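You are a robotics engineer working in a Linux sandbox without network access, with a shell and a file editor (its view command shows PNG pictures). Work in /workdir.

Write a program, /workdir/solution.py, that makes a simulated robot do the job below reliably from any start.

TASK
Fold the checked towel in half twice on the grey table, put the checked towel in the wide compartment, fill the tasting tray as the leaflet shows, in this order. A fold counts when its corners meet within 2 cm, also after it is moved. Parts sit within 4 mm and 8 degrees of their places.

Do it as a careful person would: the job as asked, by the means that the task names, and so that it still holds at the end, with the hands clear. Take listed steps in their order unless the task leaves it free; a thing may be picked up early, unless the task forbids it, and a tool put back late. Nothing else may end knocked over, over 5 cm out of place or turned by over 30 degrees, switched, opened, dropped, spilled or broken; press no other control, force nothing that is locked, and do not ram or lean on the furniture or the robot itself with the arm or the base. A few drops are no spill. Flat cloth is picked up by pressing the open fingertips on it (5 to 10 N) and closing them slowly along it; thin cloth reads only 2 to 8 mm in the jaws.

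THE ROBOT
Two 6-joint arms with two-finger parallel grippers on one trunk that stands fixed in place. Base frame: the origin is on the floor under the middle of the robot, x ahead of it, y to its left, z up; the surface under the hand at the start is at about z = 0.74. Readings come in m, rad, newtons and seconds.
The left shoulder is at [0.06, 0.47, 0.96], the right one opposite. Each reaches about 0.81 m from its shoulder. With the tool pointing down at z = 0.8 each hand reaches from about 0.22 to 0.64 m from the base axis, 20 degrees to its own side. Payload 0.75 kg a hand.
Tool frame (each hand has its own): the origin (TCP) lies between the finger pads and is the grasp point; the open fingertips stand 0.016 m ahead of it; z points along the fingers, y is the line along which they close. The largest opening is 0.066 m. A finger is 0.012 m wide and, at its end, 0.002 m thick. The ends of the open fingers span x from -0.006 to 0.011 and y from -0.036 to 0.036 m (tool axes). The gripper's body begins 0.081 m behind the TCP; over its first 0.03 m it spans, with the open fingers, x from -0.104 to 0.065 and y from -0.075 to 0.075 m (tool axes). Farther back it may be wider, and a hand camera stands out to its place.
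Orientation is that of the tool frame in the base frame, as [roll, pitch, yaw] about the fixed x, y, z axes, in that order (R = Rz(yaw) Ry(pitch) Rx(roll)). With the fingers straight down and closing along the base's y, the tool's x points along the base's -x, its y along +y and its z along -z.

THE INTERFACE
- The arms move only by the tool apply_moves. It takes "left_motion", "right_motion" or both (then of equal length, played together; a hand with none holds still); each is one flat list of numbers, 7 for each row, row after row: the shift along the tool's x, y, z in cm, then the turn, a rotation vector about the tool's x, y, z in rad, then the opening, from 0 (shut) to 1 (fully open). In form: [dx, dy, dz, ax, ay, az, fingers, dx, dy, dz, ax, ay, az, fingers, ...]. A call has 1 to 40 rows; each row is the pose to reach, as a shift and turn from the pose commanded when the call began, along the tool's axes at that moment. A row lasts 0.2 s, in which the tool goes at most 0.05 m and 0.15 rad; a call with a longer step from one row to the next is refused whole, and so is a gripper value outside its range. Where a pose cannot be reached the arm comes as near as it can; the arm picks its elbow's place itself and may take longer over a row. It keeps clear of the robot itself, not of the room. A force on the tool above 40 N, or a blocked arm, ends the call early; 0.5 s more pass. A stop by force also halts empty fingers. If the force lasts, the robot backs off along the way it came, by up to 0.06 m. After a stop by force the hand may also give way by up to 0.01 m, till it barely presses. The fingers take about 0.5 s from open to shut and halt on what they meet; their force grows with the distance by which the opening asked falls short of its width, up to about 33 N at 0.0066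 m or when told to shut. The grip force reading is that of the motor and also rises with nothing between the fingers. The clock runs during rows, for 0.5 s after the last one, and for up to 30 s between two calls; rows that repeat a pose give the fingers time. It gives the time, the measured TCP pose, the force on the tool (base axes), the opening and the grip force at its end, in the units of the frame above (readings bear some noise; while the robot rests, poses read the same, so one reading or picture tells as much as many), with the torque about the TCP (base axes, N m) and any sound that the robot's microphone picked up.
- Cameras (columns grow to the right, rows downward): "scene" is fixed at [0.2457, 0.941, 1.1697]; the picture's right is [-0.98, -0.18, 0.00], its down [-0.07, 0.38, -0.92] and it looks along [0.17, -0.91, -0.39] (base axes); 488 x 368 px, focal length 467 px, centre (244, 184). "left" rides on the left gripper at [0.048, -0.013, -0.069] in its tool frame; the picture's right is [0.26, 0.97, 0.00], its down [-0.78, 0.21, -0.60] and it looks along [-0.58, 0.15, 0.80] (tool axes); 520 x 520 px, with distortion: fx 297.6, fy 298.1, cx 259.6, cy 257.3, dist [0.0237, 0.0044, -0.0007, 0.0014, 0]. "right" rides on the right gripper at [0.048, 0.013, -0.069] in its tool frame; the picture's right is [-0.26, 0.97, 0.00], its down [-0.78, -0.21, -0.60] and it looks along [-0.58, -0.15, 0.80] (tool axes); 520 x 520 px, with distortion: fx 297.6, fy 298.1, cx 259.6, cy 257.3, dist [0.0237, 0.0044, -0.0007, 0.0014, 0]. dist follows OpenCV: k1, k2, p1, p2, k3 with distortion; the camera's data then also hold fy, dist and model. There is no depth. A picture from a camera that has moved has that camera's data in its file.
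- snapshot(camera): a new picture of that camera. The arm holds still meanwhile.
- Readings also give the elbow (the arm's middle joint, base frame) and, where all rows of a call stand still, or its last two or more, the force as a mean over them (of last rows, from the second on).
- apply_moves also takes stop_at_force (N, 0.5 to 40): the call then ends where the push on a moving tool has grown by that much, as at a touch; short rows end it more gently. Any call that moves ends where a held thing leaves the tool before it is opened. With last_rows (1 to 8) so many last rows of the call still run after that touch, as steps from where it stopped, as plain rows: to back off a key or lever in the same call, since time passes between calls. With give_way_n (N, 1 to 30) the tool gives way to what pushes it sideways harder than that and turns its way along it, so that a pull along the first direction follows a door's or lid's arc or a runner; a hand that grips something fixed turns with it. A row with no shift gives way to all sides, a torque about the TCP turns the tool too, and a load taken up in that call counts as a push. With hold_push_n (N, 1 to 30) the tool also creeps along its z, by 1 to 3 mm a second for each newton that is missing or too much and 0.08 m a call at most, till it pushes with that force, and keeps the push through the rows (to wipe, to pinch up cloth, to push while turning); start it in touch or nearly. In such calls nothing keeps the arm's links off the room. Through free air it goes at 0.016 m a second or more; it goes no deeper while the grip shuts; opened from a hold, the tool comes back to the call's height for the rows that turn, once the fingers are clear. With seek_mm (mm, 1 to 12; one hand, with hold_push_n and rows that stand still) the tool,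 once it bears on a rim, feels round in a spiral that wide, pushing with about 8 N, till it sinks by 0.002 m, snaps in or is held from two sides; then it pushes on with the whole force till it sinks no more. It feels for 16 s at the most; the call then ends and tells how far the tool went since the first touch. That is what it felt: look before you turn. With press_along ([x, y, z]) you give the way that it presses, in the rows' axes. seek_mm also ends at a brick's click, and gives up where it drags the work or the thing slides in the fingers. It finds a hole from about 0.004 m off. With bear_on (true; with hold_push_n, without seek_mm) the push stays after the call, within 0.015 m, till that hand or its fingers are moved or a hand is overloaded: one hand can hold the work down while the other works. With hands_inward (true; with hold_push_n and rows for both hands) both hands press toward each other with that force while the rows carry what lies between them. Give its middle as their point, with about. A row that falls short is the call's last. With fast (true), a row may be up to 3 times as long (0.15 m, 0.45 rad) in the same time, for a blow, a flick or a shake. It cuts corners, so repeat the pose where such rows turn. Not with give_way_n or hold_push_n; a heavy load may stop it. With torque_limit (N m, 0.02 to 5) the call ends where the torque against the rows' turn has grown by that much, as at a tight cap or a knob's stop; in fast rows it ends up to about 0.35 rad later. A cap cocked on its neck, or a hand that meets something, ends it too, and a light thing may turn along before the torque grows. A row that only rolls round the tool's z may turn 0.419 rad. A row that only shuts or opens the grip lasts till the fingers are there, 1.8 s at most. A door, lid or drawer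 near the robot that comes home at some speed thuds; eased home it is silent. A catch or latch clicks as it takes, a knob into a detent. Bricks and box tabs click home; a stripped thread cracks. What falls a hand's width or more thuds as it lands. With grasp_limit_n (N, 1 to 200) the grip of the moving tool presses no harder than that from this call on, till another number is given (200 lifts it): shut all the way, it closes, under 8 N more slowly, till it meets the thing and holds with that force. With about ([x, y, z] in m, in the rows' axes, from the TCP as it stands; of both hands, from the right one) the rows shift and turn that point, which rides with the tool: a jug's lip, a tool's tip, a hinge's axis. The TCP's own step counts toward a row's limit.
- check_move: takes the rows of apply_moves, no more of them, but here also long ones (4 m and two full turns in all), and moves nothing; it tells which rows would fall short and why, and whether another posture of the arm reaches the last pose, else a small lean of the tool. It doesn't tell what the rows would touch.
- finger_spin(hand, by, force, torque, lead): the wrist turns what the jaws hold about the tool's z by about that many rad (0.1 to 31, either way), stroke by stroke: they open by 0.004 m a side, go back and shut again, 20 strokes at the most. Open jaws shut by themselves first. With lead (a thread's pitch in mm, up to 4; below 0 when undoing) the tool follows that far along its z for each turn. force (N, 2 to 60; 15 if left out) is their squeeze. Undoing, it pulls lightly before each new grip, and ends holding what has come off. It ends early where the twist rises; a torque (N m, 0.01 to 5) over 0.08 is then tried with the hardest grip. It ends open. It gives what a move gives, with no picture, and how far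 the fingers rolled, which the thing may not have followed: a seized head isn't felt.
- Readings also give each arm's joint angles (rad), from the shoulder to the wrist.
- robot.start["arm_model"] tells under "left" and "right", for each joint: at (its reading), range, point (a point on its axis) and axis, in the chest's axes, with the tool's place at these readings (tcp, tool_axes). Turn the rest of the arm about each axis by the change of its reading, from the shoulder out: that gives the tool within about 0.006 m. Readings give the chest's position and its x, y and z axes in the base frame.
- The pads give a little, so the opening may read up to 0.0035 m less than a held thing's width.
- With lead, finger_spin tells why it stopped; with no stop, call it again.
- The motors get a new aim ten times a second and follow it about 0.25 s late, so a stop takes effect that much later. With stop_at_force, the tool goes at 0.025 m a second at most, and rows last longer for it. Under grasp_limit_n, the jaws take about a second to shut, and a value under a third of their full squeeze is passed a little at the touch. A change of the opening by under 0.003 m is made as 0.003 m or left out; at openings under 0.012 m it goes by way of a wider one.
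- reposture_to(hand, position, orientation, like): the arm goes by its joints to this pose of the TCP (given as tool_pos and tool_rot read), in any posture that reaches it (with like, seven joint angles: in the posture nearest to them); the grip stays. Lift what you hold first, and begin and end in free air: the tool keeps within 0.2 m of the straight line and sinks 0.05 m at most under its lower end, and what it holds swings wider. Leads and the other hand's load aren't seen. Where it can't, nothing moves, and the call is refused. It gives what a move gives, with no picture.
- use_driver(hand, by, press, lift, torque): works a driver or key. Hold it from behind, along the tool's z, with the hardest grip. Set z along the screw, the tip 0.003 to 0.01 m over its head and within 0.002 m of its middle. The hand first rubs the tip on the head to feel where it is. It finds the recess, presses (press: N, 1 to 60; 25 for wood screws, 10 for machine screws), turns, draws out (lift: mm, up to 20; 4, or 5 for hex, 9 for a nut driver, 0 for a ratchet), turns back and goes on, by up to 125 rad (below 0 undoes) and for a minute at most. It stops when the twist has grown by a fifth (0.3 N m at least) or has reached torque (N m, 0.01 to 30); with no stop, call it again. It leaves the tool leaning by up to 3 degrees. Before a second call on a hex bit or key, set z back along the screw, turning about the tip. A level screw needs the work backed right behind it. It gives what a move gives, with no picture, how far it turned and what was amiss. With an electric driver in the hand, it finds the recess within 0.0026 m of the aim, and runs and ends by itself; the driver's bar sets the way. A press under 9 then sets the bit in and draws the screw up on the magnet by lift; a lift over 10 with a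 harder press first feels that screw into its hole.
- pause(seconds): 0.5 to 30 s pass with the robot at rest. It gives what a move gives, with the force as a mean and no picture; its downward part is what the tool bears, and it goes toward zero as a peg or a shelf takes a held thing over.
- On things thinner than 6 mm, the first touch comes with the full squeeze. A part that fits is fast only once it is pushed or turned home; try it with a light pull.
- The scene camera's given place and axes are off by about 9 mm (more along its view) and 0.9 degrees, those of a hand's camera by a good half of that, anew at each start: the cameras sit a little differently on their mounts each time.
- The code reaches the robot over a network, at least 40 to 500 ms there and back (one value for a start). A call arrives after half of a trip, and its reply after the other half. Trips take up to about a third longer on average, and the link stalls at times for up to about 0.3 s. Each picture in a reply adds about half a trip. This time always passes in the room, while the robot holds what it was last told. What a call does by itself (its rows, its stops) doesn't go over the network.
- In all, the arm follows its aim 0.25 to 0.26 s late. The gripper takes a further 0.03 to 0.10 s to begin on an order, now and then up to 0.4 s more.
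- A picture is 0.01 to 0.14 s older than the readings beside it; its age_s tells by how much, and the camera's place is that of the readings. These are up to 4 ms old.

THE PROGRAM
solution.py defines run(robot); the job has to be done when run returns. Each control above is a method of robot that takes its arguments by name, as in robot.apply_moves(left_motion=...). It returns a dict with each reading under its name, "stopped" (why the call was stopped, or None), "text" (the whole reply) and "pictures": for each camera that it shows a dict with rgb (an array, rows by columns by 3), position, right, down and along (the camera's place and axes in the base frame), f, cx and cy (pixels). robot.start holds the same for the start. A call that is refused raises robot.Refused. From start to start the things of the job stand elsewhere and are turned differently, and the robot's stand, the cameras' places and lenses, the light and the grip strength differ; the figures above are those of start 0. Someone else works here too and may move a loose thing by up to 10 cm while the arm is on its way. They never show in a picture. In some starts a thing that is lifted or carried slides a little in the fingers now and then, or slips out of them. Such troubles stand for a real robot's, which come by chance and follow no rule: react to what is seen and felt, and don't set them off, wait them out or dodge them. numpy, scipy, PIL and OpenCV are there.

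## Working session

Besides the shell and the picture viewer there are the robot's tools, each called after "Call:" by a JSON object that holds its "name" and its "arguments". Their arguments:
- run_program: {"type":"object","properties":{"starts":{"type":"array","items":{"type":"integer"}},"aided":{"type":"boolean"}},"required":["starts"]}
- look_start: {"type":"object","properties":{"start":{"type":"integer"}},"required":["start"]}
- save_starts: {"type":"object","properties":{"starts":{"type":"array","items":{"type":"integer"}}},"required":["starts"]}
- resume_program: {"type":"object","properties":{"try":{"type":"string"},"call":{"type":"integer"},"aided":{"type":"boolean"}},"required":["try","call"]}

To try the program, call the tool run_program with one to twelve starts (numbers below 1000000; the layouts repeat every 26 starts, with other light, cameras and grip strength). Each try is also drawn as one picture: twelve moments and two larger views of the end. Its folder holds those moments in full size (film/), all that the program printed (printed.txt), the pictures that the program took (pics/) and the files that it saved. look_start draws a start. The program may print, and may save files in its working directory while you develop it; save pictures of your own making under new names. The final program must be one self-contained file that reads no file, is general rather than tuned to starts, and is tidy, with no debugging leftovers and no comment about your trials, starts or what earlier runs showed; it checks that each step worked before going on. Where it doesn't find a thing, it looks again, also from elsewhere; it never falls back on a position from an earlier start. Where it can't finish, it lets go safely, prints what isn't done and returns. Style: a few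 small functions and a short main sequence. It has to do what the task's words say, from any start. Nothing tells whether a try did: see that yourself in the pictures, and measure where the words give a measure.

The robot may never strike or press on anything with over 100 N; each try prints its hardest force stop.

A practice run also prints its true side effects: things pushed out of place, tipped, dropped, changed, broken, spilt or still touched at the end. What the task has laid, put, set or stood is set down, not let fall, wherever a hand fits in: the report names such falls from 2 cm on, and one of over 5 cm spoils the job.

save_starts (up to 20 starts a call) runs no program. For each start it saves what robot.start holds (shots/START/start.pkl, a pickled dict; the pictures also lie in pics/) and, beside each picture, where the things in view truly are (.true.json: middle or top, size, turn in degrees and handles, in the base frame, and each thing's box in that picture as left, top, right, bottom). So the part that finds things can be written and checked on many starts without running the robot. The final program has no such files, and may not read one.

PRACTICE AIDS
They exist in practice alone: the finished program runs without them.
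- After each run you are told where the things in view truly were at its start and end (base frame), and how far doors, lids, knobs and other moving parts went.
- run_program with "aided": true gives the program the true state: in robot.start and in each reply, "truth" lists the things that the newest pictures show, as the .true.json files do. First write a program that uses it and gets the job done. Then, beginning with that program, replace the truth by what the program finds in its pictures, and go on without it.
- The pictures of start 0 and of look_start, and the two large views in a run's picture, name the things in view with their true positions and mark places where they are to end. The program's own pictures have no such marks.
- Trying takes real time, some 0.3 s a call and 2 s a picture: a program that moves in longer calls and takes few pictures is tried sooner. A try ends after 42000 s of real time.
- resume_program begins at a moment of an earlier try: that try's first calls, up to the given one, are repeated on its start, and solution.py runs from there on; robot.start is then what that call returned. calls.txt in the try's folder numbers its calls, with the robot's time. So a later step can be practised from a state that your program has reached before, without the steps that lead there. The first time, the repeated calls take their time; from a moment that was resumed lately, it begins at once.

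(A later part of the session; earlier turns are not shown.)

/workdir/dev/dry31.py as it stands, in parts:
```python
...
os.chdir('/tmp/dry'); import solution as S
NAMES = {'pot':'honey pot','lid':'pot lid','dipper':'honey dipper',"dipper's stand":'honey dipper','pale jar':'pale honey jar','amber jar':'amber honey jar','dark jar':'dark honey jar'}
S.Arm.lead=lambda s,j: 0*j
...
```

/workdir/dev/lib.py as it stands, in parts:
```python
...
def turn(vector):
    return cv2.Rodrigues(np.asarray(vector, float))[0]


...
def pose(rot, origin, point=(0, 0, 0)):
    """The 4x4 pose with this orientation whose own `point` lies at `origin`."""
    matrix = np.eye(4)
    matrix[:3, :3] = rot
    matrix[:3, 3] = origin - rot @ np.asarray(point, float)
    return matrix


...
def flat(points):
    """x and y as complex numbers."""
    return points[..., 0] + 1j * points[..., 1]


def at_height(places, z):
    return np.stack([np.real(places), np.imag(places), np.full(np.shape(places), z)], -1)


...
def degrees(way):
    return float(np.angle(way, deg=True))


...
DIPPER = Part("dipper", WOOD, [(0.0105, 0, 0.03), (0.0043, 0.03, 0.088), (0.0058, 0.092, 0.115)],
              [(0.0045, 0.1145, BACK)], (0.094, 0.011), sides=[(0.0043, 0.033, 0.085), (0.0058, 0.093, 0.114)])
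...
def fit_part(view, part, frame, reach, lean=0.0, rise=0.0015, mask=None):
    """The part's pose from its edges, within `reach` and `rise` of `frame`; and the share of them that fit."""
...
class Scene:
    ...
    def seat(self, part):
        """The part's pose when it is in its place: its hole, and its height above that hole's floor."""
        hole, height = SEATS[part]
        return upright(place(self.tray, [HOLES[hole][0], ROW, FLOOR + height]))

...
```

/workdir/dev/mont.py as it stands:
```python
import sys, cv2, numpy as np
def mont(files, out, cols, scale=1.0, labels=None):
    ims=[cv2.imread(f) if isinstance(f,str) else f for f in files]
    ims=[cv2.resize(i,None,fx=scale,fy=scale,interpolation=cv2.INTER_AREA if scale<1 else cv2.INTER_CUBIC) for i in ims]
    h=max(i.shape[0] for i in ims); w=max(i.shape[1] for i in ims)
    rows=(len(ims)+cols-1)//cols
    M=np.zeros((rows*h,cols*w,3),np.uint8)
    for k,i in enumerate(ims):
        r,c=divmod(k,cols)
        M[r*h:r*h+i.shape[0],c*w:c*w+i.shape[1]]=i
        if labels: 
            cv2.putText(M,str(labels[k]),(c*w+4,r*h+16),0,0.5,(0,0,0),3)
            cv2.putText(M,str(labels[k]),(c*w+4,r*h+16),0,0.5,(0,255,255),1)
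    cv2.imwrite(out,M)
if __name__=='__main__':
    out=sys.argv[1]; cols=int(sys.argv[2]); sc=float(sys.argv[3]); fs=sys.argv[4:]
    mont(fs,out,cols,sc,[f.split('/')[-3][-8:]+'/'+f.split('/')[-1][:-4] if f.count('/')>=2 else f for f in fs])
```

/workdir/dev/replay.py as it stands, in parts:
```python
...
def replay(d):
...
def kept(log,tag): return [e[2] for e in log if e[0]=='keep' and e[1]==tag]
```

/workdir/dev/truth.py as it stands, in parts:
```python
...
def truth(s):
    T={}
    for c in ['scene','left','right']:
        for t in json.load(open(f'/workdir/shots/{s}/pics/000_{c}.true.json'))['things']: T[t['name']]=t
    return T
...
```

```bash
cd /workdir/dev; cat st.py; python3 st.py 029 030 031; cat budget.py
```

```text
"""spine table"""
import sys,glob,pickle,re,numpy as np, lib
from lib import *
class R:
    def __init__(s,st): s.start=st
T=[]
for run in sys.argv[1:]:
  for d in sorted(glob.glob(f'../runs/{run}_start*'),key=lambda d:int(d.split('start')[1])):
    log=pickle.load(open(d+'/log.pkl','rb')); arms=both_arms(R(log[0][1])); right=arms[1]; K={}; seq=[]; W={}; zo=None; P={}
    for e in log[1:]:
        if e[0]=='keep':
            K[e[1]]=e[2]; W[e[1]]=right.width; P[e[1]]=right.tip
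            if e[1]=='calib': right.offsets,right.remount=e[2]['right']
            if e[1]=='twisted': seq=[]
            if e[1]=='see' and 'lift' not in K: way=e[2][2]
            continue
        if 'right_tool_pos' in e[2]: right.read(e[2])
        if 'fold1' in K and 'top' not in K and e[0]=='apply_moves' and e[1].get('hold_push_n'): zo=right.tip[2]-TABLE-.0014
        if 'twisted' in K and e[0]=='apply_moves': seq.append((e,right.tool.copy(),right.width,right.force.copy()))
    if 'in' not in K: continue
    k=[k for k,q in enumerate(seq) if q[0][1].get('hold_push_n')][0]; g=K['gauge']
    F=lambda q:place(q[1],[TIP+[0,q[2]/2,0],TIP-[0,q[2]/2,0]]); z=lambda q:1e3*(F(q)[:,2].min()-TABLE)
    c=flat(K['twisted'])+g; inner=flat(max(F(seq[k]),key=lambda p:p[1])); o=lambda p,i:1e3*(p-c[i])/way
    e=flat(K.get('end',K['in'])); sh=lambda i:1e3*((e[i]-e[2])-(c[i]-c[2])); tip=flat(place(seq[k+1][1],TIP)); gp=max(abs(e[a]-e[b]) for a in range(4) for b in range(4))
    T.append(((sh(3)-sh(0)).imag,'%s %2s ov3 %3.0f ov0 %3.0f y2 %3.0f y0 %3.0f | z %4.1f rise %4.1f Fz %4.1f %4.1f dy %3.0f | w %4.1f %4.1f | hem3 %3.0f hem2 %3.0f hem0 %3.0f| c0 %3.0f,%3.0f c1 %3.0f,%3.0f c3 %3.0f,%3.0f [%.0f] %s'%(run,d.split('start')[1],o(inner,3).real+148,o(inner,0).real+145,-o(inner,2).imag,-o(inner,0).imag,z(seq[k])-1e3*zo,z(seq[k+1])-z(seq[k]),seq[k][3][2],seq[k+1][3][2],1e3*(tip-inner).imag,1e3*seq[k+1][2],1e3*W['lift'],*[1e3*((e[i]+g).imag-P['in'][1]) for i in(3,2,0)],sh(0).real,sh(0).imag,sh(1).real,sh(1).imag,sh(3).real,sh(3).imag,1e3*gp,(seq[k+1][0][2]['stopped'] or '')[:4])))
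for _,s in sorted(T): print(s)
031  9 ov3  31 ov0  43 y2  93 y0  67 | z  0.7 rise  1.0 Fz 13.5 14.1 dy  -6 | w  6.1  3.1 | hem3 113 hem2 111 hem0 110| c0  -9, 21 c1  -6, -5 c3   8,  8 [22] 
031  5 ov3  29 ov0  21 y2  95 y0  57 | z  0.2 rise  1.2 Fz 12.8 10.7 dy  -5 | w  4.0  3.2 | hem3 122 hem2 117 hem0 128| c0 -28, 15 c1   0,  3 c3  11, 13 [15] 
031 20 ov3  54 ov0  46 y2 115 y0 107 | z -0.1 rise  1.2 Fz 12.3 10.5 dy  -4 | w  7.7  4.2 | hem3  97 hem2 100 hem0 101| c0   1,  4 c1  -3, -4 c3   3,  4 [10] 
029  7 ov3  42 ov0  43 y2 115 y0 107 | z  0.1 rise  0.9 Fz 11.0 14.9 dy  -5 | w  6.9  3.6 | hem3 119 hem2 119 hem0 113| c0  -2, -0 c1  -2, -3 c3   1,  2 [8] 
030 10 ov3  52 ov0  43 y2 109 y0 103 | z  0.5 rise  0.4 Fz 11.1 13.5 dy  -7 | w  9.5  4.0 | hem3 -72 hem2 -66 hem0 -69| c0  -2, -4 c1  -1, -3 c3   1, -1 [12] 
029 16 ov3  53 ov0  46 y2 109 y0 103 | z -0.1 rise  0.9 Fz 10.9  8.7 dy  -2 | w  8.7  3.9 | hem3 116 hem2 120 hem0 116| c0  -2, -3 c1  -1, -3 c3   2,  1 [11] 
030 15 ov3  49 ov0  45 y2 108 y0 104 | z  0.1 rise  1.8 Fz 11.3  9.9 dy  -4 | w  4.3  3.6 | hem3 -64 hem2 -67 hem0 -66| c0  -4, -2 c1  -3, -4 c3   0,  2 [11] 
031  0 ov3  54 ov0  49 y2 115 y0 107 | z -0.1 rise  1.2 Fz 12.1 13.2 dy  -1 | w  6.2  3.5 | hem3 115 hem2 117 hem0 113| c0  -3, -1 c1   0, -1 c3   2,  3 [10] 
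029  6 ov3  40 ov0  37 y2 106 y0 102 | z -0.3 rise  2.3 Fz 13.2 11.4 dy  -3 | w  3.5  3.5 | hem3 113 hem2 109 hem0 109| c0   0,  3 c1  -4, -4 c3   3,  7 [9] 
030 11 ov3  45 ov0  42 y2 110 y0 105 | z  0.1 rise  1.6 Fz 14.8 14.5 dy  -3 | w  4.5  3.8 | hem3 -65 hem2 -70 hem0 -69| c0  -1,  7 c1  -1, -1 c3   8, 11 [15] 
029  2 ov3  43 ov0  45 y2 110 y0 106 | z  0.4 rise  1.3 Fz  9.8  7.6 dy  -2 | w  3.4  3.4 | hem3 125 hem2 122 hem0 116| c0  -1, -1 c1   1, -1 c3   1,  3 [10] 
030 22 ov3  45 ov0  43 y2 109 y0 105 | z  0.0 rise  1.7 Fz 10.1 11.4 dy  -2 | w  4.5  3.9 | hem3 -61 hem2 -64 hem0 -67| c0  -3,  3 c1  -2, -3 c3   7,  8 [18] 
029  1 ov3  44 ov0  45 y2  98 y0 101 | z  0.2 rise  1.2 Fz 11.2 12.7 dy  -1 | w  5.6  3.4 | hem3 121 hem2 118 hem0 112| c0  -1, -1 c1  -2, -3 c3   4,  4 [17] 
030 19 ov3  49 ov0  45 y2 100 y0 100 | z  0.0 rise  1.1 Fz 12.6 12.2 dy  -4 | w  6.7  3.6 | hem3 -62 hem2 -62 hem0 -65| c0   4, -2 c1  -1,  1 c3   1,  4 [9] 
031  6 ov3  53 ov0  43 y2 103 y0 103 | z  0.1 rise  0.5 Fz 13.8 11.8 dy  -4 | w  8.8  3.8 | hem3 115 hem2 121 hem0 116| c0   1, -5 c1  -1, -5 c3   3,  1 [10] 
031 14 ov3  65 ov0  47 y2 113 y0 105 | z  0.0 rise  1.6 Fz 13.6 10.7 dy  -5 | w  5.8  3.6 | hem3 102 hem2 104 hem0 110| c0   1, -2 c1   1, -4 c3   6,  5 [14] 
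030 18 ov3  53 ov0  44 y2 109 y0 104 | z  0.5 rise  0.6 Fz 14.6 21.9 dy  -9 | w 10.8 10.1 | hem3 -63 hem2 -60 hem0 -64| c0  -1, -4 c1  -1, -6 c3   3,  3 [10] 
029 24 ov3  46 ov0  45 y2 106 y0 103 | z  0.1 rise  1.1 Fz 11.3 10.5 dy  -5 | w  6.7  4.1 | hem3 120 hem2 119 hem0 111| c0  -1, -5 c1   0, -4 c3   3,  2 [12] 
029 21 ov3  58 ov0  43 y2 111 y0 102 | z  0.5 rise  0.5 Fz 11.5 11.8 dy  -6 | w 10.0  4.2 | hem3 112 hem2 115 hem0 116| c0  -5, -8 c1  -1, -4 c3   1, -0 [12] 
031 18 ov3  31 ov0  34 y2  91 y0  51 | z  0.2 rise  1.9 Fz 13.4 11.4 dy  -2 | w  4.0  2.9 | hem3 128 hem2 123 hem0 115| c0 -18,  2 c1  -3, -3 c3   6, 10 [33] 
031 19 ov3  33 ov0  33 y2 108 y0  58 | z -0.4 rise  1.2 Fz 11.9  9.6 dy  -3 | w  7.0  6.7 | hem3 137 hem2 134 hem0 124| c0  -5, -4 c1  -3,-11 c3   0,  4 [46] 
029 17 ov3  46 ov0  43 y2  99 y0 109 | z -0.1 rise  1.7 Fz 12.7 10.1 dy  -3 | w  5.9  3.8 | hem3 117 hem2 114 hem0 108| c0   2, -0 c1  -2, -2 c3   4,  9 [20] 
029 12 ov3  41 ov0  42 y2 111 y0 107 | z -0.2 rise  1.4 Fz 11.8 10.9 dy  -2 | w  7.1  6.4 | hem3 137 hem2 133 hem0 125| c0  -2, -4 c1  -4, -8 c3   3,  5 [16] 
029 25 ov3  43 ov0  39 y2 104 y0 102 | z  0.4 rise  2.5 Fz 10.8 10.3 dy  -3 | w  4.1  3.5 | hem3 117 hem2 107 hem0 109| c0   1,  4 c1  -5, -3 c3   6, 14 [16] 
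030  4 ov3  50 ov0  46 y2 106 y0 105 | z  0.1 rise  1.3 Fz 10.9  9.4 dy  -1 | w  5.5  3.5 | hem3 -62 hem2 -64 hem0 -71| c0  -4, -6 c1  -2, -4 c3   1,  4 [16] 
030 20 ov3  40 ov0  45 y2  96 y0 105 | z  0.2 rise  1.3 Fz 15.1 12.3 dy  -4 | w  7.0  3.2 | hem3 -70 hem2 -75 hem0 -88| c0   0, -6 c1   0, -3 c3   1,  5 [27] 
030 13 ov3  50 ov0  42 y2 109 y0 106 | z  0.8 rise  2.4 Fz 10.3 13.5 dy  -4 | w  3.8  3.8 | hem3 -68 hem2 -71 hem0 -75| c0  -5, -3 c1  -4, -4 c3   6,  9 [16] 
030  3 ov3  27 ov0  47 y2 108 y0  29 | z -0.2 rise  2.3 Fz 14.7 13.0 dy  -4 | w  7.4  3.8 | hem3 -52 hem2 -51 hem0 -83| c0  -8, -7 c1  -1, -2 c3   4,  6 [80] 
031 12 ov3  52 ov0  48 y2 115 y0 106 | z -0.3 rise  1.4 Fz 10.7  9.5 dy  -4 | w  6.9  3.5 | hem3 115 hem2 112 hem0 102| c0  -7,-11 c1  -5, -8 c3   1,  3 [15] 
031 10 ov3  42 ov0  45 y2 115 y0 104 | z  0.6 rise  2.2 Fz 12.0 11.2 dy  -4 | w  3.2  3.0 | hem3 125 hem2 124 hem0 105| c0 -15, -7 c1  -1, -2 c3   1,  7 [33] 
030 14 ov3  56 ov0  37 y2 111 y0  98 | z  0.3 rise  0.7 Fz 16.6 14.8 dy  -7 | w  6.8  4.0 | hem3 -60 hem2 -58 hem0 -60| c0  -8,-12 c1  -3, -7 c3   5,  3 [14] 
029  8 ov3  45 ov0  41 y2 100 y0 105 | z  0.1 rise  1.2 Fz 12.7 11.7 dy  -4 | w  8.9  3.2 | hem3 125 hem2 118 hem0 112| c0  -2, -6 c1  -1, -5 c3   2,  9 [21] 
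031 16 ov3  55 ov0  46 y2 120 y0 107 | z -0.5 rise  2.1 Fz 12.4 10.9 dy  -1 | w  3.6  3.3 | hem3 111 hem2  94 hem0  94| c0  -4, -2 c1  -1, -1 c3  16, 20 [27] 
029 23 ov3  44 ov0  42 y2  95 y0 104 | z  0.4 rise  1.2 Fz 11.6 12.9 dy  -3 | w  7.1  3.0 | hem3 128 hem2 103 hem0  93| c0  -2, -5 c1  -2, -6 c3  18, 29 [50] 
import sys,glob,pickle,re,numpy as np
from lib import *
class R:
    def __init__(s,st): s.start=st
F=[];S=[]
for run in ('025','026','027','028','029','030')+tuple(sys.argv[1:]):
  for d in sorted(glob.glob(f'../runs/{run}_start*'),key=lambda d:int(d.split('start')[1])):
    log=pickle.load(open(d+'/log.pkl','rb')); arms=both_arms(R(log[0][1])); right=arms[1]; K={}; T={}
    for e in log[1:]:
        if e[0]=='keep':
            K.setdefault(e[1],e[2]); T.setdefault(e[1],(right.tool,right.width))
            if e[1]=='calib': right.offsets,right.remount=e[2]['right']
            continue
        if 'right_tool_pos' in e[2]: right.read(e[2])
    h=re.search(r'hang \d+ \[(\S+), (\S+)\] (\S+) (\S+)',open(d+'/out.txt').read()); r=K.get('shed',K.get('fold2'))
    if r is None or T['top'][1]<.0038 or not 28<float(h[2])<41 or float(h[4])<1.1: continue
    t=flat(place(T['down'][0],TIP))-K['gauge']; c=1e3*(flat(r)-flat(r)[2]); tc=1e3*(t-flat(K['top'])[2]).imag
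    if int(run)<30: c[:2]+=1j*(-48.3-tc)
    F.append((run,d.split('start')[1],c,1e3*(r[:,2]-r[2,2])))
    if int(run)>=29 and 'end' in K:
        e=1e3*(flat(K['end'])-flat(K['end'])[2])/1j; S.append((run,d.split('start')[1],e-1e3*(flat(K['fold2'])-flat(K['fold2'])[2])))
C=np.array([f[2] for f in F]); runs=np.array([int(f[0]) for f in F])
for r in set(runs): print(r,np.round(C[runs==r].mean(0),1),np.round(C[runs==r].real.std(0),1),np.round(C[runs==r].imag.std(0),1))
for s in S: print(s[0],s[1],np.round(s[2][[0,1,3]]))
for r in set(runs): C[runs==r,:2]-=C[runs==r,:2].real.mean()-C[runs==30,:2].real.mean()
D=np.array([s[2] for s in S if not(s[0]=='030' and s[1]=='14')]); z=np.array([4,1.5,0,-1])
gap=lambda c:np.sqrt(abs(c[...,None]-c[...,None,:])**2+(z[:,None]-z)**2).max((-1,-2))
for dx in(-4,-2,0,2,4):
    print(dx,' '.join('%3.0f/%3.0f'%(100*(gap(C+(dx+1j*dy)*np.array([1,1,0,0]))>20).mean(),100*((gap((C+(dx+1j*dy)*np.array([1,1,0,0]))[:,None]+D)>20)|(gap(C+(dx+1j*dy)*np.array([1,1,0,0]))>20)[:,None]).mean()) for dy in(-9,-7,-5,-3,-1,0,2)))
```

```bash
cd /workdir/dev; python3 ft.py 029 030; cat ft2.py | head -50
```

```text
029  1 n1 ov1 50.0 ov0 57.5 in1  88.4 in0  78.8 zi 5.9 zo  2.8 w 4.7 dx  3.4 dy -1.8 wt 4.3 c0 [51,-42,-14] c1 [64,-42,-13] v 30 q 1.69 => [12] c0 -4,2 c1 7,2
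029  2 n1 ov1 45.6 ov0 53.9 in1  83.3 in0  74.6 zi 3.6 zo  1.2 w 4.5 dx  1.3 dy  0.4 wt 4.5 c0 [53,-46,-6] c1 [62,-44,-8] v 34 q 1.58 => [9] c0 -4,-3 c1 4,-2
029  6 n1 ov1 46.5 ov0 53.9 in1  81.0 in0  74.3 zi 4.5 zo  1.4 w 4.6 dx  5.9 dy -3.0 wt 4.5 c0 [61,-26,-14] c1 [71,-25,-6] v 34 q 1.33 => [10] c0 -1,-8 c1 7,-5
029  7 n1 ov1 52.6 ov0 59.6 in1  80.1 in0  72.1 zi 3.5 zo  0.8 w 5.4 dx  1.3 dy  0.1 wt 5.1 c0 [48,-37,-9] c1 [56,-39,-9] v 36 q 1.60 => [12] c0 -6,-9 c1 5,-7
029  8 n1 ov1 46.5 ov0 52.8 in1  82.1 in0  74.3 zi 2.5 zo -0.0 w 4.9 dx  5.2 dy -3.3 wt 4.9 c0 [45,-45,-12] c1 [53,-42,-15] v 32 q 1.43 => [17] c0 0,4 c1 9,5
029 12 n1 ov1 43.4 ov0 52.8 in1  85.2 in0  74.5 zi 3.6 zo  0.6 w 4.8 dx  5.0 dy -6.6 wt 4.6 c0 [45,-42,-10] c1 [58,-43,-9] v 32 q 1.65 => [10] c0 -2,-5 c1 8,-4
029 16 n1 ov1 47.9 ov0 55.2 in1  83.3 in0  74.5 zi 3.4 zo  1.0 w 4.5 dx -0.6 dy  0.7 wt 4.5 c0 [51,-37,-14] c1 [60,-38,-11] v 32 q 1.70 => [13] c0 0,-7 c1 8,-3
029 17 n1 ov1 51.3 ov0 56.6 in1  81.9 in0  73.1 zi 5.8 zo  2.6 w 4.4 dx  3.9 dy -2.0 wt 4.2 c0 [47,-42,-10] c1 [58,-42,-7] v 30 q 1.40 => [16] c0 -4,10 c1 8,0
029 21 n1 ov1 44.2 ov0 51.4 in1  84.0 in0  77.2 zi 5.0 zo  2.2 w 16.1 dx  2.7 dy -31.4 wt 5.0 c0 [52,-45,-8] c1 [65,-43,-2] v 39 q 1.62 => [16] c0 9,-9 c1 13,-5
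029 23 n1 ov1 50.1 ov0 56.4 in1  82.0 in0  72.2 zi 4.0 zo  1.3 w 6.2 dx  3.3 dy -1.9 wt 4.6 c0 [43,-41,-15] c1 [55,-43,-16] v 32 q 1.69 => [18] c0 -5,9 c1 8,5
029 24 n1 ov1 51.0 ov0 59.2 in1  82.7 in0  70.8 zi 3.4 zo  0.8 w 4.9 dx  2.9 dy -1.5 wt 4.6 c0 [44,-41,-15] c1 [54,-41,-17] v 32 q 1.51 => [12] c0 -4,-5 c1 8,-3
029 25 n1 ov1 45.8 ov0 52.1 in1  83.0 in0  74.2 zi 3.9 zo  1.2 w 4.6 dx  5.7 dy -6.1 wt 4.3 c0 [43,-44,-12] c1 [55,-44,-12] v 32 q 1.60 => [13] c0 -2,-4 c1 8,-2
030  3 n2 ov1 53.6 ov0 60.0 in1  85.9 in0  77.1 zi 3.7 zo  0.9 w 4.1 dx  3.0 dy -0.9 wt 3.6 c0 [46,-3,-60] c1 [19,-55,-34] v 26 q 0.67 => [85] c0 -26,-80 c1 2,-8
030  4 n1 ov1 49.5 ov0 56.8 in1  88.5 in0  79.7 zi 4.4 zo  1.2 w 5.6 dx  5.8 dy -21.1 wt 4.8 c0 [52,-44,-11] c1 [64,-44,-9] v 32 q 0.99 => [11] c0 -1,-2 c1 6,0
030  9 n1 ov1 46.8 ov0 53.3 in1  83.3 in0  73.7 zi 4.1 zo  1.0 w 2.7 dx  3.3 dy -3.2
030 10 n1 ov1 48.5 ov0 54.7 in1  81.5 in0  74.8 zi 4.1 zo  1.2 w 4.5 dx  2.7 dy -3.7 wt 4.3 c0 [54,-42,-5] c1 [61,-41,-6] v 32 q 1.21 => [13] c0 0,-6 c1 7,-2
030 11 n1 ov1 45.3 ov0 52.6 in1  85.0 in0  75.2 zi 4.1 zo  1.4 w 25.6 dx  1.0 dy -31.2 wt 4.2 c0 [48,-42,-13] c1 [60,-44,-12] v 32 q 1.68 => [13] c0 -6,-6 c1 5,0
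030 13 n1 ov1 49.1 ov0 54.5 in1  81.6 in0  74.9 zi 6.1 zo  3.3 w 4.6 dx  7.3 dy -3.5 wt 4.2 c0 [60,-31,-13] c1 [67,-32,-9] v 30 q 1.70 => [15] c0 -1,-4 c1 6,1
030 14 n1 ov1 49.3 ov0 54.5 in1  80.1 in0  75.3 zi 4.7 zo  1.9 w 4.3 dx  1.2 dy -1.8 wt 4.3 c0 [61,-23,-22] c1 [67,-24,-9] v 32 q 1.71 => [24] c0 10,-18 c1 12,-21
030 15 n1 ov1 49.0 ov0 57.0 in1  81.5 in0  70.5 zi 4.0 zo  1.2 w 5.6 dx  2.4 dy -1.7 wt 5.0 c0 [57,-32,-10] c1 [65,-35,-5] v 40 q 1.61 => [13] c0 3,-4 c1 12,0
030 18 n1 ov1 47.1 ov0 52.3 in1  84.2 in0  77.4 zi 4.7 zo  1.8 w 21.6 dx  1.5 dy -32.0 wt 6.1 c0 [49,-45,-8] c1 [59,-45,-6] v 30 q 1.68 => [14] c0 0,-5 c1 7,0
030 19 n1 ov1 47.5 ov0 54.7 in1  81.8 in0  75.0 zi 3.3 zo  0.5 w 6.2 dx  6.3 dy -10.6 wt 6.0 c0 [49,-42,-8] c1 [56,-41,-9] v 34 q 1.73 => [10] c0 0,-4 c1 7,-6
030 20 n1 ov1 45.8 ov0 56.2 in1  81.2 in0  68.6 zi 3.1 zo  0.7 w 7.0 dx  7.3 dy -11.3 wt 4.5 c0 [38,-44,-7] c1 [56,-44,-8] v 33 q 1.61 => [19] c0 -7,8 c1 6,0
030 22 n1 ov1 46.7 ov0 54.2 in1  83.2 in0  72.6 zi 4.8 zo  2.0 w 23.8 dx  2.1 dy -29.4 wt 6.0 c0 [41,-42,-10] c1 [53,-43,-12] v 30 q 1.70 => [13] c0 -6,-4 c1 5,2
import sys,glob,pickle,re,numpy as np, lib
from lib import *
class R:
    def __init__(s,st): s.start=st
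T=[]
for run in sys.argv[1:]:
  for d in sorted(glob.glob(f'../runs/{run}_start*'),key=lambda d:int(d.split('start')[1])):
    log=pickle.load(open(d+'/log.pkl','rb'))
    arms=both_arms(R(log[0][1])); right=arms[1]; K={}; seq=[]; wt=0
    for e in log[1:]:
        if e[0]=='keep':
            K.setdefault(e[1],e[2])
            if e[1]=='calib': right.offsets,right.remount=e[2]['right']
            if e[1]=='top': wt=right.width; break
            continue
        if 'right_tool_pos' in e[2]: right.read(e[2])
        if 'fold1' in K and e[0]=='apply_moves': seq.append((e,right.tool.copy(),right.width,right.force.copy(),np.array(e[2]['right_moment'])))
    ks=[k for k,q in enumerate(seq) if q[0][1].get('hold_push_n')]; k=ks[0]
    z=lambda q:1e3*(place(q[1],[TIP+[0,q[2]/2,0],TIP-[0,q[2]/2,0]])[:,2].min()-TABLE)
    roll=lambda q:np.degrees(np.arcsin(q[1][2,1]))
    T.append((wt if len(ks)==1 else seq[k+1][2],'%s %2s n%d wt %.1f w %.1f | z %4.1f %4.1f %4.1f rise %4.1f| Fz %5.1f %5.1f %5.1f %5.1f | roll %.1f %.1f %.1f | Mx %.2f %.2f %.2f %s x %.2f'%(run,d.split('start')[1],len(ks),1e3*wt,1e3*seq[k+1][2],*[z(q) for q in seq[k-1:k+2]],z(seq[k+1])-z(seq[k]),*[q[3][2] for q in seq[k-2:k+2]],*[roll(q) for q in seq[k-1:k+2]],*[q[4][0] for q in seq[k-2:k+1]],(seq[k+1][0][2]['stopped'] or '')[:6],seq[k][1][0,3])))
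for _,s in sorted(T): print(s)
```

```bash
cd /workdir/dev; python3 ft2.py 028 029 030 031 | cut -c1-150; cat parts/exp28.py; grep -h "^[0-9]* {" ../runs/028*/out.txt
```

```text
030  9 n1 wt 0.0 w 2.7 | z  1.3  1.0  2.2 rise  1.2| Fz   2.2   3.4   9.9  10.2 | roll 2.6 2.7 14.7 | Mx -0.12 -0.19 -0.23  x 0.40
031 19 n5 wt 3.8 w 2.2 | z  1.1  0.9  3.1 rise  2.2| Fz   3.0   3.8   8.3   6.3 | roll 3.6 3.7 15.0 | Mx -0.05 -0.14 -0.26  x 0.44
031  3 n4 wt 10.6 w 2.3 | z  1.2  1.1  4.2 rise  3.0| Fz   1.6   4.5   6.2   6.0 | roll 3.8 3.9 15.3 | Mx -0.03 -0.24 -0.16  x 0.39
030  3 n2 wt 3.6 w 2.5 | z  1.5  0.9  2.4 rise  1.6| Fz   3.3   3.3  10.6   8.9 | roll 2.5 2.6 15.4 | Mx -0.11 -0.19 -0.32  x 0.39
031 14 n4 wt 4.0 w 3.2 | z  1.7  1.3  3.4 rise  2.1| Fz   2.4   3.3   5.5   7.3 | roll 3.9 3.9 14.5 | Mx -0.02 -0.16 -0.18  x 0.40
031  9 n5 wt 3.4 w 3.4 | z  2.7  2.6  4.5 rise  2.0| Fz   2.3   3.8   5.8   5.0 | roll 3.6 3.8 14.5 | Mx 0.07 -0.26 -0.06  x 0.40
028 25 n1 wt 3.8 w 4.1 | z  5.0  1.7  2.9 rise  1.2| Fz   3.3   3.0  15.6  10.6 | roll 2.7 2.5 14.5 | Mx -0.09 -0.09 -0.54  x 0.45
028  8 n1 wt 4.1 w 4.3 | z  2.3  0.1  0.8 rise  0.7| Fz   3.0   3.8   9.0   6.4 | roll 2.5 2.6 14.3 | Mx -0.23 -0.22 -0.36  x 0.35
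028  7 n1 wt 4.2 w 4.2 | z  1.1  0.0  1.1 rise  1.0| Fz   2.2   2.9   7.6   4.3 | roll 2.6 2.7 14.6 | Mx -0.14 -0.19 -0.20  x 0.34
029 17 n1 wt 4.2 w 4.4 | z  2.7  2.6  3.6 rise  1.0| Fz   2.2   7.3  11.6  10.7 | roll 2.7 2.8 15.0 | Mx -0.08 -0.24 -0.31  x 0.40
030 11 n1 wt 4.2 w 25.6 | z  1.5  1.4  1.6 rise  0.2| Fz   2.5   7.3  11.5   1.7 | roll 2.3 2.4 3.4 | Mx -0.10 -0.32 -0.35 stoppe x 0.35
030 13 n1 wt 4.2 w 4.6 | z  3.3  3.3  3.9 rise  0.6| Fz   3.0  10.7  14.8   9.0 | roll 2.4 2.4 14.4 | Mx -0.15 -0.42 -0.56  x 0.40
028  1 n1 wt 4.3 w 4.5 | z  2.1  2.0  2.9 rise  0.9| Fz   2.2   8.8  14.3  10.9 | roll 2.2 2.2 14.5 | Mx 0.17 -0.43 -0.59  x 0.34
028  6 n1 wt 4.3 w 4.5 | z  2.3  1.3  2.1 rise  0.9| Fz   2.2   3.4  12.2   8.8 | roll 2.5 2.6 14.7 | Mx 0.10 -0.18 -0.41  x 0.45
028 24 n1 wt 4.3 w 4.3 | z  1.9  0.6  1.7 rise  1.1| Fz   2.5   2.7   8.9   8.4 | roll 2.3 2.3 14.3 | Mx -0.11 -0.17 -0.23  x 0.35
029  1 n1 wt 4.3 w 4.7 | z  2.9  2.8  3.5 rise  0.7| Fz   2.4   8.0  11.4  11.1 | roll 2.7 2.7 15.1 | Mx 0.05 -0.41 -0.36  x 0.34
029 25 n1 wt 4.3 w 4.6 | z  1.6  1.2  2.1 rise  0.9| Fz   2.5   2.9  13.7  11.6 | roll 2.3 2.3 14.2 | Mx -0.04 -0.14 -0.51  x 0.44
030 10 n1 wt 4.3 w 4.5 | z  3.4  1.2  2.2 rise  1.0| Fz   2.6   2.1   9.2   7.2 | roll 2.4 2.5 14.1 | Mx 0.00 -0.18 -0.25  x 0.35
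030 14 n1 wt 4.3 w 4.3 | z  2.6  1.9  2.6 rise  0.7| Fz   2.8   3.4  10.1   7.9 | roll 2.4 2.5 14.5 | Mx -0.11 -0.14 -0.29  x 0.40
031  0 n4 wt 4.1 w 4.4 | z  3.0  1.8  3.1 rise  1.3| Fz   3.4   3.5   7.2   6.6 | roll 2.7 2.6 15.3 | Mx -0.07 -0.16 -0.28  x 0.34
028  2 n1 wt 4.5 w 4.6 | z  1.3  0.6  1.1 rise  0.6| Fz   4.2   3.3   9.0   5.2 | roll 2.2 2.2 14.8 | Mx -0.23 -0.24 -0.30  x 0.34
028 16 n1 wt 4.5 w 4.8 | z  1.8  1.0  2.0 rise  1.0| Fz   3.6   2.6   7.7   8.5 | roll 2.6 2.7 14.8 | Mx -0.15 -0.13 -0.38  x 0.34
029  2 n1 wt 4.5 w 4.5 | z  1.5  1.2  1.9 rise  0.6| Fz   2.4   2.8   8.5   5.5 | roll 2.1 2.0 15.0 | Mx -0.22 -0.17 -0.19  x 0.34
029  6 n1 wt 4.5 w 4.6 | z  2.4  1.4  2.0 rise  0.7| Fz   2.9   2.7  12.6   8.3 | roll 2.7 2.7 14.9 | Mx -0.16 -0.17 -0.41  x 0.45
029 16 n1 wt 4.5 w 4.5 | z  1.1  1.0  2.1 rise  1.2| Fz   2.9   4.1   8.0   7.5 | roll 2.1 2.1 14.5 | Mx -0.16 -0.13 -0.11  x 0.35
030 20 n1 wt 4.5 w 7.0 | z  0.8  0.7  1.7 rise  1.0| Fz   3.2   7.7  13.6  22.9 | roll 2.1 2.1 13.2 | Mx -0.16 -0.23 -0.45  x 0.35
031 16 n5 wt 4.8 w 4.5 | z  1.6  1.0  2.5 rise  1.5| Fz   2.5   4.0   7.1   7.9 | roll 2.2 2.3 14.4 | Mx -0.21 -0.13 -0.15  x 0.35
028 12 n1 wt 4.6 w 4.6 | z  1.3  0.6  1.6 rise  1.0| Fz   2.6   3.5   9.6   5.2 | roll 2.5 2.5 15.0 | Mx -0.20 -0.17 -0.27  x 0.35
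029 12 n1 wt 4.6 w 4.8 | z  0.7  0.6  1.3 rise  0.8| Fz   3.0   5.7  10.5  11.9 | roll 2.6 2.6 14.5 | Mx -0.20 -0.30 -0.39  x 0.35
029 23 n1 wt 4.6 w 6.2 | z  1.4  1.3  2.2 rise  0.9| Fz   3.5   5.8  11.4  13.3 | roll 2.4 2.4 14.8 | Mx -0.17 -0.32 -0.35  x 0.34
029 24 n1 wt 4.6 w 4.9 | z  0.8  0.8  1.7 rise  0.9| Fz   3.0   4.6   8.7   5.4 | roll 2.3 2.3 14.5 | Mx -0.10 -0.19 -0.25  x 0.35
028 23 n1 wt 4.8 w 5.1 | z  1.1  1.0  1.8 rise  0.8| Fz   3.0   4.3  10.6   9.5 | roll 2.7 2.6 15.0 | Mx -0.12 -0.15 -0.31  x 0.34
030  4 n1 wt 4.8 w 5.6 | z  1.4  1.2  2.2 rise  1.1| Fz   1.7   6.0  10.8   1.3 | roll 2.8 2.8 11.8 | Mx -0.11 -0.27 -0.47 stoppe x 0.34
029  8 n1 wt 4.9 w 4.9 | z  3.4 -0.0  0.6 rise  0.6| Fz   3.3   3.6   9.2   9.1 | roll 2.3 2.2 14.3 | Mx -0.12 -0.13 -0.27  x 0.35
028  5 n1 wt 5.0 w 26.6 | z  2.6  2.5  2.4 rise -0.1| Fz   2.4   9.5  16.0   0.4 | roll 2.6 2.7 3.6 | Mx -0.07 -0.45 -0.52 stoppe x 0.41
028 21 n1 wt 5.0 w 6.1 | z  1.6  1.2  1.4 rise  0.2| Fz   2.0   2.5  10.4  14.9 | roll 2.4 2.5 14.2 | Mx -0.02 -0.17 -0.36  x 0.39
029 21 n1 wt 5.0 w 16.1 | z  2.2  2.2  2.8 rise  0.6| Fz   3.0   9.4  12.5   1.8 | roll 2.4 2.4 5.3 | Mx -0.16 -0.42 -0.55 stoppe x 0.39
030 15 n1 wt 5.0 w 5.6 | z  1.6  1.2  1.9 rise  0.7| Fz   3.4   4.3   7.8   4.5 | roll 2.4 2.4 14.7 | Mx -0.13 -0.17 -0.21  x 0.34
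029  7 n1 wt 5.1 w 5.4 | z  1.3  0.8  1.5 rise  0.7| Fz   3.5   3.1   7.3   5.8 | roll 2.3 2.3 15.0 | Mx -0.14 -0.16 -0.18  x 0.34
030 19 n1 wt 6.0 w 6.2 | z  0.7  0.5  1.1 rise  0.6| Fz   2.2   3.6   9.5  15.6 | roll 2.6 2.4 14.0 | Mx -0.15 -0.16 -0.20  x 0.44
030 22 n1 wt 6.0 w 23.8 | z  2.0  2.0  2.2 rise  0.2| Fz   2.5   6.4  12.8  -1.0 | roll 2.5 2.5 4.1 | Mx -0.02 -0.43 -0.59 stoppe x 0.34
030 18 n1 wt 6.1 w 21.6 | z  1.9  1.8  2.5 rise  0.7| Fz   1.4   6.7  12.4   2.4 | roll 2.5 2.5 4.2 | Mx 0.16 -0.32 -0.57 stoppe x 0.35
031 12 n5 wt 4.6 w 6.2 | z  1.0  0.4  1.0 rise  0.7| Fz   2.6   3.4   6.9  11.3 | roll 2.5 2.6 14.5 | Mx -0.21 -0.24 -0.20  x 0.34
031  5 n4 wt 4.3 w 6.8 | z  2.1  2.0  3.6 rise  1.6| Fz   3.4   9.0   8.4   9.6 | roll 3.7 3.6 13.8 | Mx -0.14 -0.35 -0.26  x 0.41
031 18 n5 wt 3.6 w 7.2 | z  1.7  1.6  2.8 rise  1.3| Fz   2.5   8.0   9.8   9.2 | roll 3.5 3.5 14.5 | Mx -0.15 -0.32 -0.35  x 0.35
031 20 n5 wt 4.2 w 7.4 | z  1.6  1.5  2.6 rise  1.1| Fz   3.0  10.9   8.7  11.1 | roll 3.8 3.8 14.1 | Mx -0.22 -0.43 -0.20  x 0.35
031  6 n4 wt 5.0 w 21.4 | z  1.6  1.3  1.7 rise  0.4| Fz   2.6   2.8  13.4   1.2 | roll 2.5 2.6 4.6 | Mx -0.09 -0.12 -0.41 stoppe x 0.45
031 10 n7 wt 3.3 w 38.2 | z  1.0  1.0  1.1 rise  0.1| Fz   2.8   7.5   9.2   4.2 | roll 3.4 3.4 3.3 | Mx -0.16 -0.34 -0.41 stoppe x 0.36
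H = dict(overlap=.045, spine=(.042, .0035, .95, 15, 0))
VARS = {s: H for s in (12, 25, 21, 2, 8, 6)}
def run(robot):
    sid = start_id(robot); robot = Logged(robot); ROBOT[:] = [robot]
    P.update(VARS.get(sid, {})); note(sid, P["overlap"])
    try:
        put_away_towel(both_arms(robot))
    except Exception as e:
        import traceback; note(traceback.format_exc()[-300:])
    finally:
        dump()
```

```bash
cd /workdir/runs; grep -H "held thing left" 02[1-3]*/out.txt 03*/out.txt | sed -E 's/the held thing left the tool; the commanded pose is now the measured one//' | cut -c1-150; for s in 9 14 18; do echo == $s; sed -n '/knocked/,/looked/p' 031_start$s/out.txt | cut -c1-130; done
```

```text
021_start12/out.txt:FAIL Failed('stopped in row 5 (left hand): ') ['run', 'fetch', 'set_down', 'travel', 'checked']
021_start12/out.txt:FAIL Failed('stopped in row 3 (right hand): ') ['run', 'into_hole', 'travel', 'checked']
021_start16/out.txt:FAIL Failed('stopped in row 5 (right hand): ') ['run', 'into_hole', 'travel', 'checked']
022_start12/out.txt:FAIL stopped in row 4 (right hand):  182 257.7 ([583.0, 42.0, 754.0], 2)
022_start16/out.txt:FAIL stopped in row 7 (left hand):  101 158.8 ([463.0, 222.0, 755.0], 0)
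023_start10/out.txt:FAIL stopped in row 7 (left hand):  102 159.4 ([436.0, 258.0, 753.0], 0)
023_start10/out.txt:FAIL stopped in row 8 (left hand):  225 344.3 ([415.0, 347.0, 766.0], 0)
023_start11/out.txt:FAIL stopped in row 7 (left hand):  160 246.1 ([397.0, 447.0, 766.0], 0)
023_start5/out.txt:FAIL stopped in row 3 (left hand):  101 151.5 ([460.0, 288.0, 753.0], 0)
023_start9/out.txt:FAIL stopped in row 4 (right hand):  214 399.1 ([385.0, -13.0, 766.0], 0)
030_start10/out.txt:FAIL stopped in row 4 (right hand):  356 520.3 ([374.0, -11.0, 753.0], 0)
030_start14/out.txt:FAIL stopped in row 7 (right hand):  194 331.1 ([398.0, -17.0, 753.0], 0)
030_start4/out.txt:FAIL stopped in row 3 (left hand):  193 301.3 ([525.0, 259.0, 753.0], 0)
031_start10/out.txt:FAIL stopped in row 7 (right hand):  151 267.4 ([415.0, -68.0, 770.0], 0)
031_start12/out.txt:FAIL stopped in row 5 (left hand):  325 470.3 ([351.0, 274.0, 766.0], 0)
031_start14/out.txt:FAIL stopped in row 5 (left hand):  118 215.0 ([529.0, 417.0, 770.0], 0)
== 9
FAIL knocked 207 412.6 ([545.0, -254.0, 808.0], 26)
   seated r 210 d [-1.6, 2.2, -7.2] lean [-0.5, -0.5] 0.40
   seated r 210 d [-3.5, 2.4, -3.4] lean [0.1, 0.2] 0.29
   leaning r 210 d [10.8, -11.3, 3.6] lean [-21.1, 21.3] 0.55
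FAIL the dipper does not sit in its place 211 416.0 ([545.0, -254.0, 808.0], 26)
   close r 213 d [-8.6, -3.8, -2.9] lean [-21.7, 21.9] 0.33
FAIL the dipper is not where it was seen 214 421.4 ([545.0, -254.0, 808.0], 26)
   seated r 220 d [-5.3, 2.2, -3.5] lean [0.1, 1.2] 0.44
   seated r 220 d [-3.0, 4.1, -3.4] lean [-0.5, -0.3] 0.27
   leaning r 220 d [11.9, -2.4, 10.6] lean [-28.7, 11.3] 0.52
   close r 222 d [-5.1, -11.8, -4.9] lean [-29.0, 12.1] 0.33
FAIL the dipper is not where it was seen 223 436.8 ([545.0, -254.0, 808.0], 26)
   seated r 229 d [-1.7, -1.7, -5.1] lean [-0.0, 0.1] 0.38
   seated r 229 d [-3.4, 0.2, -3.4] lean [-0.1, -0.1] 0.22
   leaning r 229 d [11.7, -6.0, 14.1] lean [-22.2, 22.4] 0.42
   looked 237 right [('pale ', [635, 435]), ('lid', [560, 350]), ('dark ', [335, 385]), ('amber', [385, 455]), ('pot', [573, -255]
== 14
FAIL knocked 201 361.0 ([566.0, -236.0, 808.0], 25)
   seated r 204 d [-2.3, 0.6, -6.2] lean [-0.5, -0.6] 0.44
   seated r 204 d [1.3, 4.9, 2.4] lean [-1.2, -1.2] 0.18
   leaning r 204 d [10.2, -12.2, 13.2] lean [-20.9, 22.1] 0.41
FAIL the dipper does not sit in its place 205 363.7 ([566.0, -236.0, 808.0], 25)
   seated r 209 d [-4.1, 2.1, -6.4] lean [-0.5, 0.5] 0.47
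   seated r 209 d [2.1, 3.1, 1.7] lean [-0.3, -0.2] 0.22
   leaning r 209 d [11.7, -12.4, 14.2] lean [-21.9, 22.2] 0.50
   looked 217 right [('pale ', [420, 380]), ('lid', [515, 295]), ('dark ', [740, 390]), ('amber', [400, 295]), ('pot', [572, -252]
== 18
FAIL knocked 187 321.1 ([515.0, -277.0, 808.0], 24)
   seated r 190 d [-2.8, -2.8, -3.8] lean [-0.1, -0.7] 0.51
   seated r 190 d [-2.8, -0.2, -4.6] lean [-0.3, 0.1] 0.38
   leaning r 190 d [13.4, 4.4, 12.3] lean [-31.2, 0.2] 0.77
FAIL the dipper does not sit in its place 191 323.6 ([515.0, -277.0, 808.0], 24)
   close r 193 d [9.9, 9.5, -0.9] lean [-30.6, -0.1] 0.58
   close r 195 d [0.4, 1.1, -2.5] lean [-30.8, -0.2] 0.42
   shut 197 0.0 17.1 [-3.2, -4.2, 2.4]
FAIL the fingers missed the dipper 198 334.3 ([515.0, -277.0, 808.0], 24)
   seated r 204 d [-2.6, -0.7, -4.4] lean [-0.2, -0.2] 0.62
   seated r 204 d [-3.9, -0.3, -3.4] lean [0.5, 0.3] 0.29
   leaning r 204 d [-4.6, 13.3, 2.5] lean [1.7, -29.6] 0.44
   looked 212 right [('lid', [595, 460]), ('pale ', [425, 280]), ('amber', [510, 295]), ('dark ', [455, 380]), ('pot', [519, -255]
```

```bash
cd /workdir/dev; cat replay.py; cat insp2.py; cat calls.py; cat tagpics.py
```

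```text
import pickle, numpy as np, lib
from lib import *
class Rb: pass
def load(d): return pickle.load(open(f'/workdir/runs/{d}/log.pkl','rb'))
def replay(d):
    log=load(d); r=Rb(); r.start=log[0][1]
    arms={n:Arm(r,n,[]) for n in('left','right')}; views=[]
    for e in log[1:]:
        if e[0]=='keep':
            if e[1]=='calib':
                for n,(o,m) in e[2].items(): arms[n].offsets,arms[n].remount=o,m
                for v in views: v.update()
        elif e[0]=='snapshot':
            n=e[1]['camera']
            if n in arms:
                v=View(e[2]['pictures'][n],arms[n]); v.truth={t['name']:t for t in e[2].get('truth',[])}; v.n=e[3]; views.append(v)
        elif 'time' in e[2]:
            for a in arms.values(): a.read(e[2])
    return log,arms,views
def kept(log,tag): return [e[2] for e in log if e[0]=='keep' and e[1]==tag]
from replay import *
log,arms,views=replay('030_start10'); V={v.n:v for v in views}; F=kept(log,'fit')
seq=[f for f in F if f['part']=='dipper' and f['tag'] in('seated','sight')]
for a,b in zip(seq,seq[1:]):
    if a['tag']=='seated' and b['tag']=='sight':
        vs=[V[a['n']],V[b['n']]]; seat=a['before']; t=vs[0].truth['honey dipper']; R=[]
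        for way in np.exp(2j*np.pi*np.arange(16)/16):
            l=pose(turn(at_height(.58j*way,0)),seat[:3,3]+at_height(-.01*way,.009))
            fs=[fit_part(v,DIPPER,l,.004,.05,.003) for v in vs]; R.append((fs[0][1]+fs[1][1],degrees(way),fs[0][1],fs[1][1],np.round(1e3*place(fs[0][0],[0,0,.0575]))))
        R.sort(key=lambda r:-r[0]); print(a['n'],'truth',t['centre'],t['tilt'],round(degrees(flat(np.array(t['centre'])-[.516,-.256,0]))),'up %.2f %.2f'%(a['share'],b['share']),[('%.0f %.2f %.2f'%r[1:4],r[4].tolist()) for r in R[:3]])
"""calls.py RUN START from to [arm]"""
import sys,pickle,numpy as np
from lib import *
class R:
    def __init__(s,st): s.start=st
log=pickle.load(open(f'../runs/{sys.argv[1]}_start{sys.argv[2]}/log.pkl','rb')); arms=both_arms(R(log[0][1])); a=arms[0 if sys.argv[5:]==['l'] else 1]
for e in log[1:]:
    if e[0]=='keep':
        if e[1]=='calib': a.offsets,a.remount=e[2][a.name]
        continue
    if 'right_tool_pos' in e[2]: a.read(e[2])
    if int(sys.argv[3])<=e[3]<=int(sys.argv[4]) and e[0]!='snapshot':
        f=place(a.tool,[TIP+[0,a.width/2,0],TIP-[0,a.width/2,0]])
        print(e[3],e[2]['time'],{k:(len(v)//7 if 'motion' in k else v) for k,v in e[1].items() if k!='press_along'},np.round(1000*a.tip).astype(int),'zf',np.round(1000*(f[:,2]-TABLE),1),'tilt %.0f hd %.0f'%(np.degrees(np.arccos(-a.tool[2,2])),np.angle(flat(a.tool[:3,1])/1j,deg=True)),'w %.1f'%(1e3*a.width),a.force,(e[2]['stopped'] or '')[:60],'SHORT' if 'short' in e[2]['text'] else '')
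"""tagpics.py RUN cols scale spec starts : spec = tag:cam[:box],...  last picture of that camera before the tag's scene shot"""
import sys,cv2,pickle,numpy as np
from mont import mont
run,cols,sc,spec=sys.argv[1],int(sys.argv[2]),float(sys.argv[3]),sys.argv[4]; ims=[];names=[]
for s in sys.argv[5:]:
    log=pickle.load(open(f'/workdir/runs/{run}_start{s}/log.pkl','rb'))
    for sp in spec.split(','):
        tag,cam,*box=sp.split(':'); last=None; got=None
        for e in log[1:]:
            if e[0]=='snapshot' and e[1]['camera'][0]==cam: last=e[2]['pictures'][e[1]['camera']]['rgb']
            if e[0]=='keep' and e[1]==tag and got is None: got=last
        i=np.zeros((520,520,3),np.uint8) if got is None else (got[::-1,::-1,::-1] if cam!='s' else got[...,::-1])
        if box: x,y,w=map(int,box[0].split('/')); i=i[y:y+w,x:x+w]
        ims.append(cv2.resize(i,(400,400),interpolation=cv2.INTER_AREA if i.shape[0]>400 else cv2.INTER_CUBIC)); names.append(f'{s} {tag}')
mont(ims,'/workdir/dev/m.png',cols,sc,names)
```

```bash
cd /workdir/dev; cat > insp3.py <<'E'
from replay import *
import time
from mont import mont
ims=[]
for d in ('031_start9','031_start14','031_start18','030_start10'):
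    log,arms,views=replay(d); V={v.n:v for v in views}; F=kept(log,'fit')
    for f in [f for f in F if f['part']=='dipper' and f['tag']=='leaning'][:2]:
        vs=[v for v in views if v.n<=f['n']][-2:]; seat=f['before']; t=vs[0].truth['honey dipper']; R=[]; t0=time.time()
        for tilt,back,rise in ((.43,0.003,.002),(.58,.01,.009)):
          for way in np.exp(2j*np.pi*np.arange(16)/16):
            l=pose(turn(at_height(tilt*1j*way,0)),seat[:3,3]+at_height(-back*way,rise))
            fs=[fit_part(v,DIPPER,l,.004,.05,.003) for v in vs]; R.append((fs[0][1]+fs[1][1],degrees(way),fs[0][1],fs[1][1],tilt))
        R.sort(key=lambda r:-r[0]); print(d,f['n'],'truth',t['centre'],t['tilt'],round(degrees(flat(np.array(t['centre'])-vs[0].truth['honey pot']['centre']))),[('%.0f %.2f %.2f %.2f'%r[1:]) for r in R[:4]],round(time.time()-t0))
    ims+=[v.rgb[::-1,::-1,::-1] for v in vs]
mont(ims,'/workdir/dev/m.png',4,.7)
E
python3 insp3.py
```

```text
031_start9 210 truth [0.545, -0.254, 0.808] 26 174 ['180 0.97 0.84 0.43', '135 0.51 0.64 0.58', '158 0.45 0.58 0.43', '-158 0.55 0.40 0.58'] 2
031_start9 220 truth [0.545, -0.254, 0.808] 26 174 ['180 0.83 0.91 0.43', '158 0.65 0.67 0.43', '135 0.51 0.71 0.43', '135 0.46 0.69 0.58'] 2
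031_start14 204 truth [0.566, -0.236, 0.808] 25 87 ['90 0.76 0.80 0.43', '158 0.79 0.42 0.43', '135 0.38 0.76 0.58', '135 0.41 0.71 0.43'] 2
031_start14 209 truth [0.566, -0.236, 0.808] 25 87 ['90 0.78 0.84 0.43', '135 0.47 0.78 0.43', '135 0.54 0.53 0.58', '112 0.42 0.60 0.43'] 2
031_start18 190 truth [0.515, -0.277, 0.808] 24 -90 ['-90 0.87 0.87 0.43', '-90 0.60 0.82 0.58', '158 0.57 0.76 0.58', '180 0.72 0.49 0.43'] 2
031_start18 204 truth [0.515, -0.277, 0.808] 24 -90 ['-90 0.78 0.82 0.43', '-90 0.58 0.80 0.58', '158 0.72 0.62 0.43', '135 0.57 0.78 0.43'] 2
030_start10 243 truth [0.537, -0.255, 0.81] 33 3 ['135 0.74 0.80 0.58', '158 0.73 0.74 0.43', '0 0.44 0.96 0.58', '0 0.47 0.82 0.43'] 2
```

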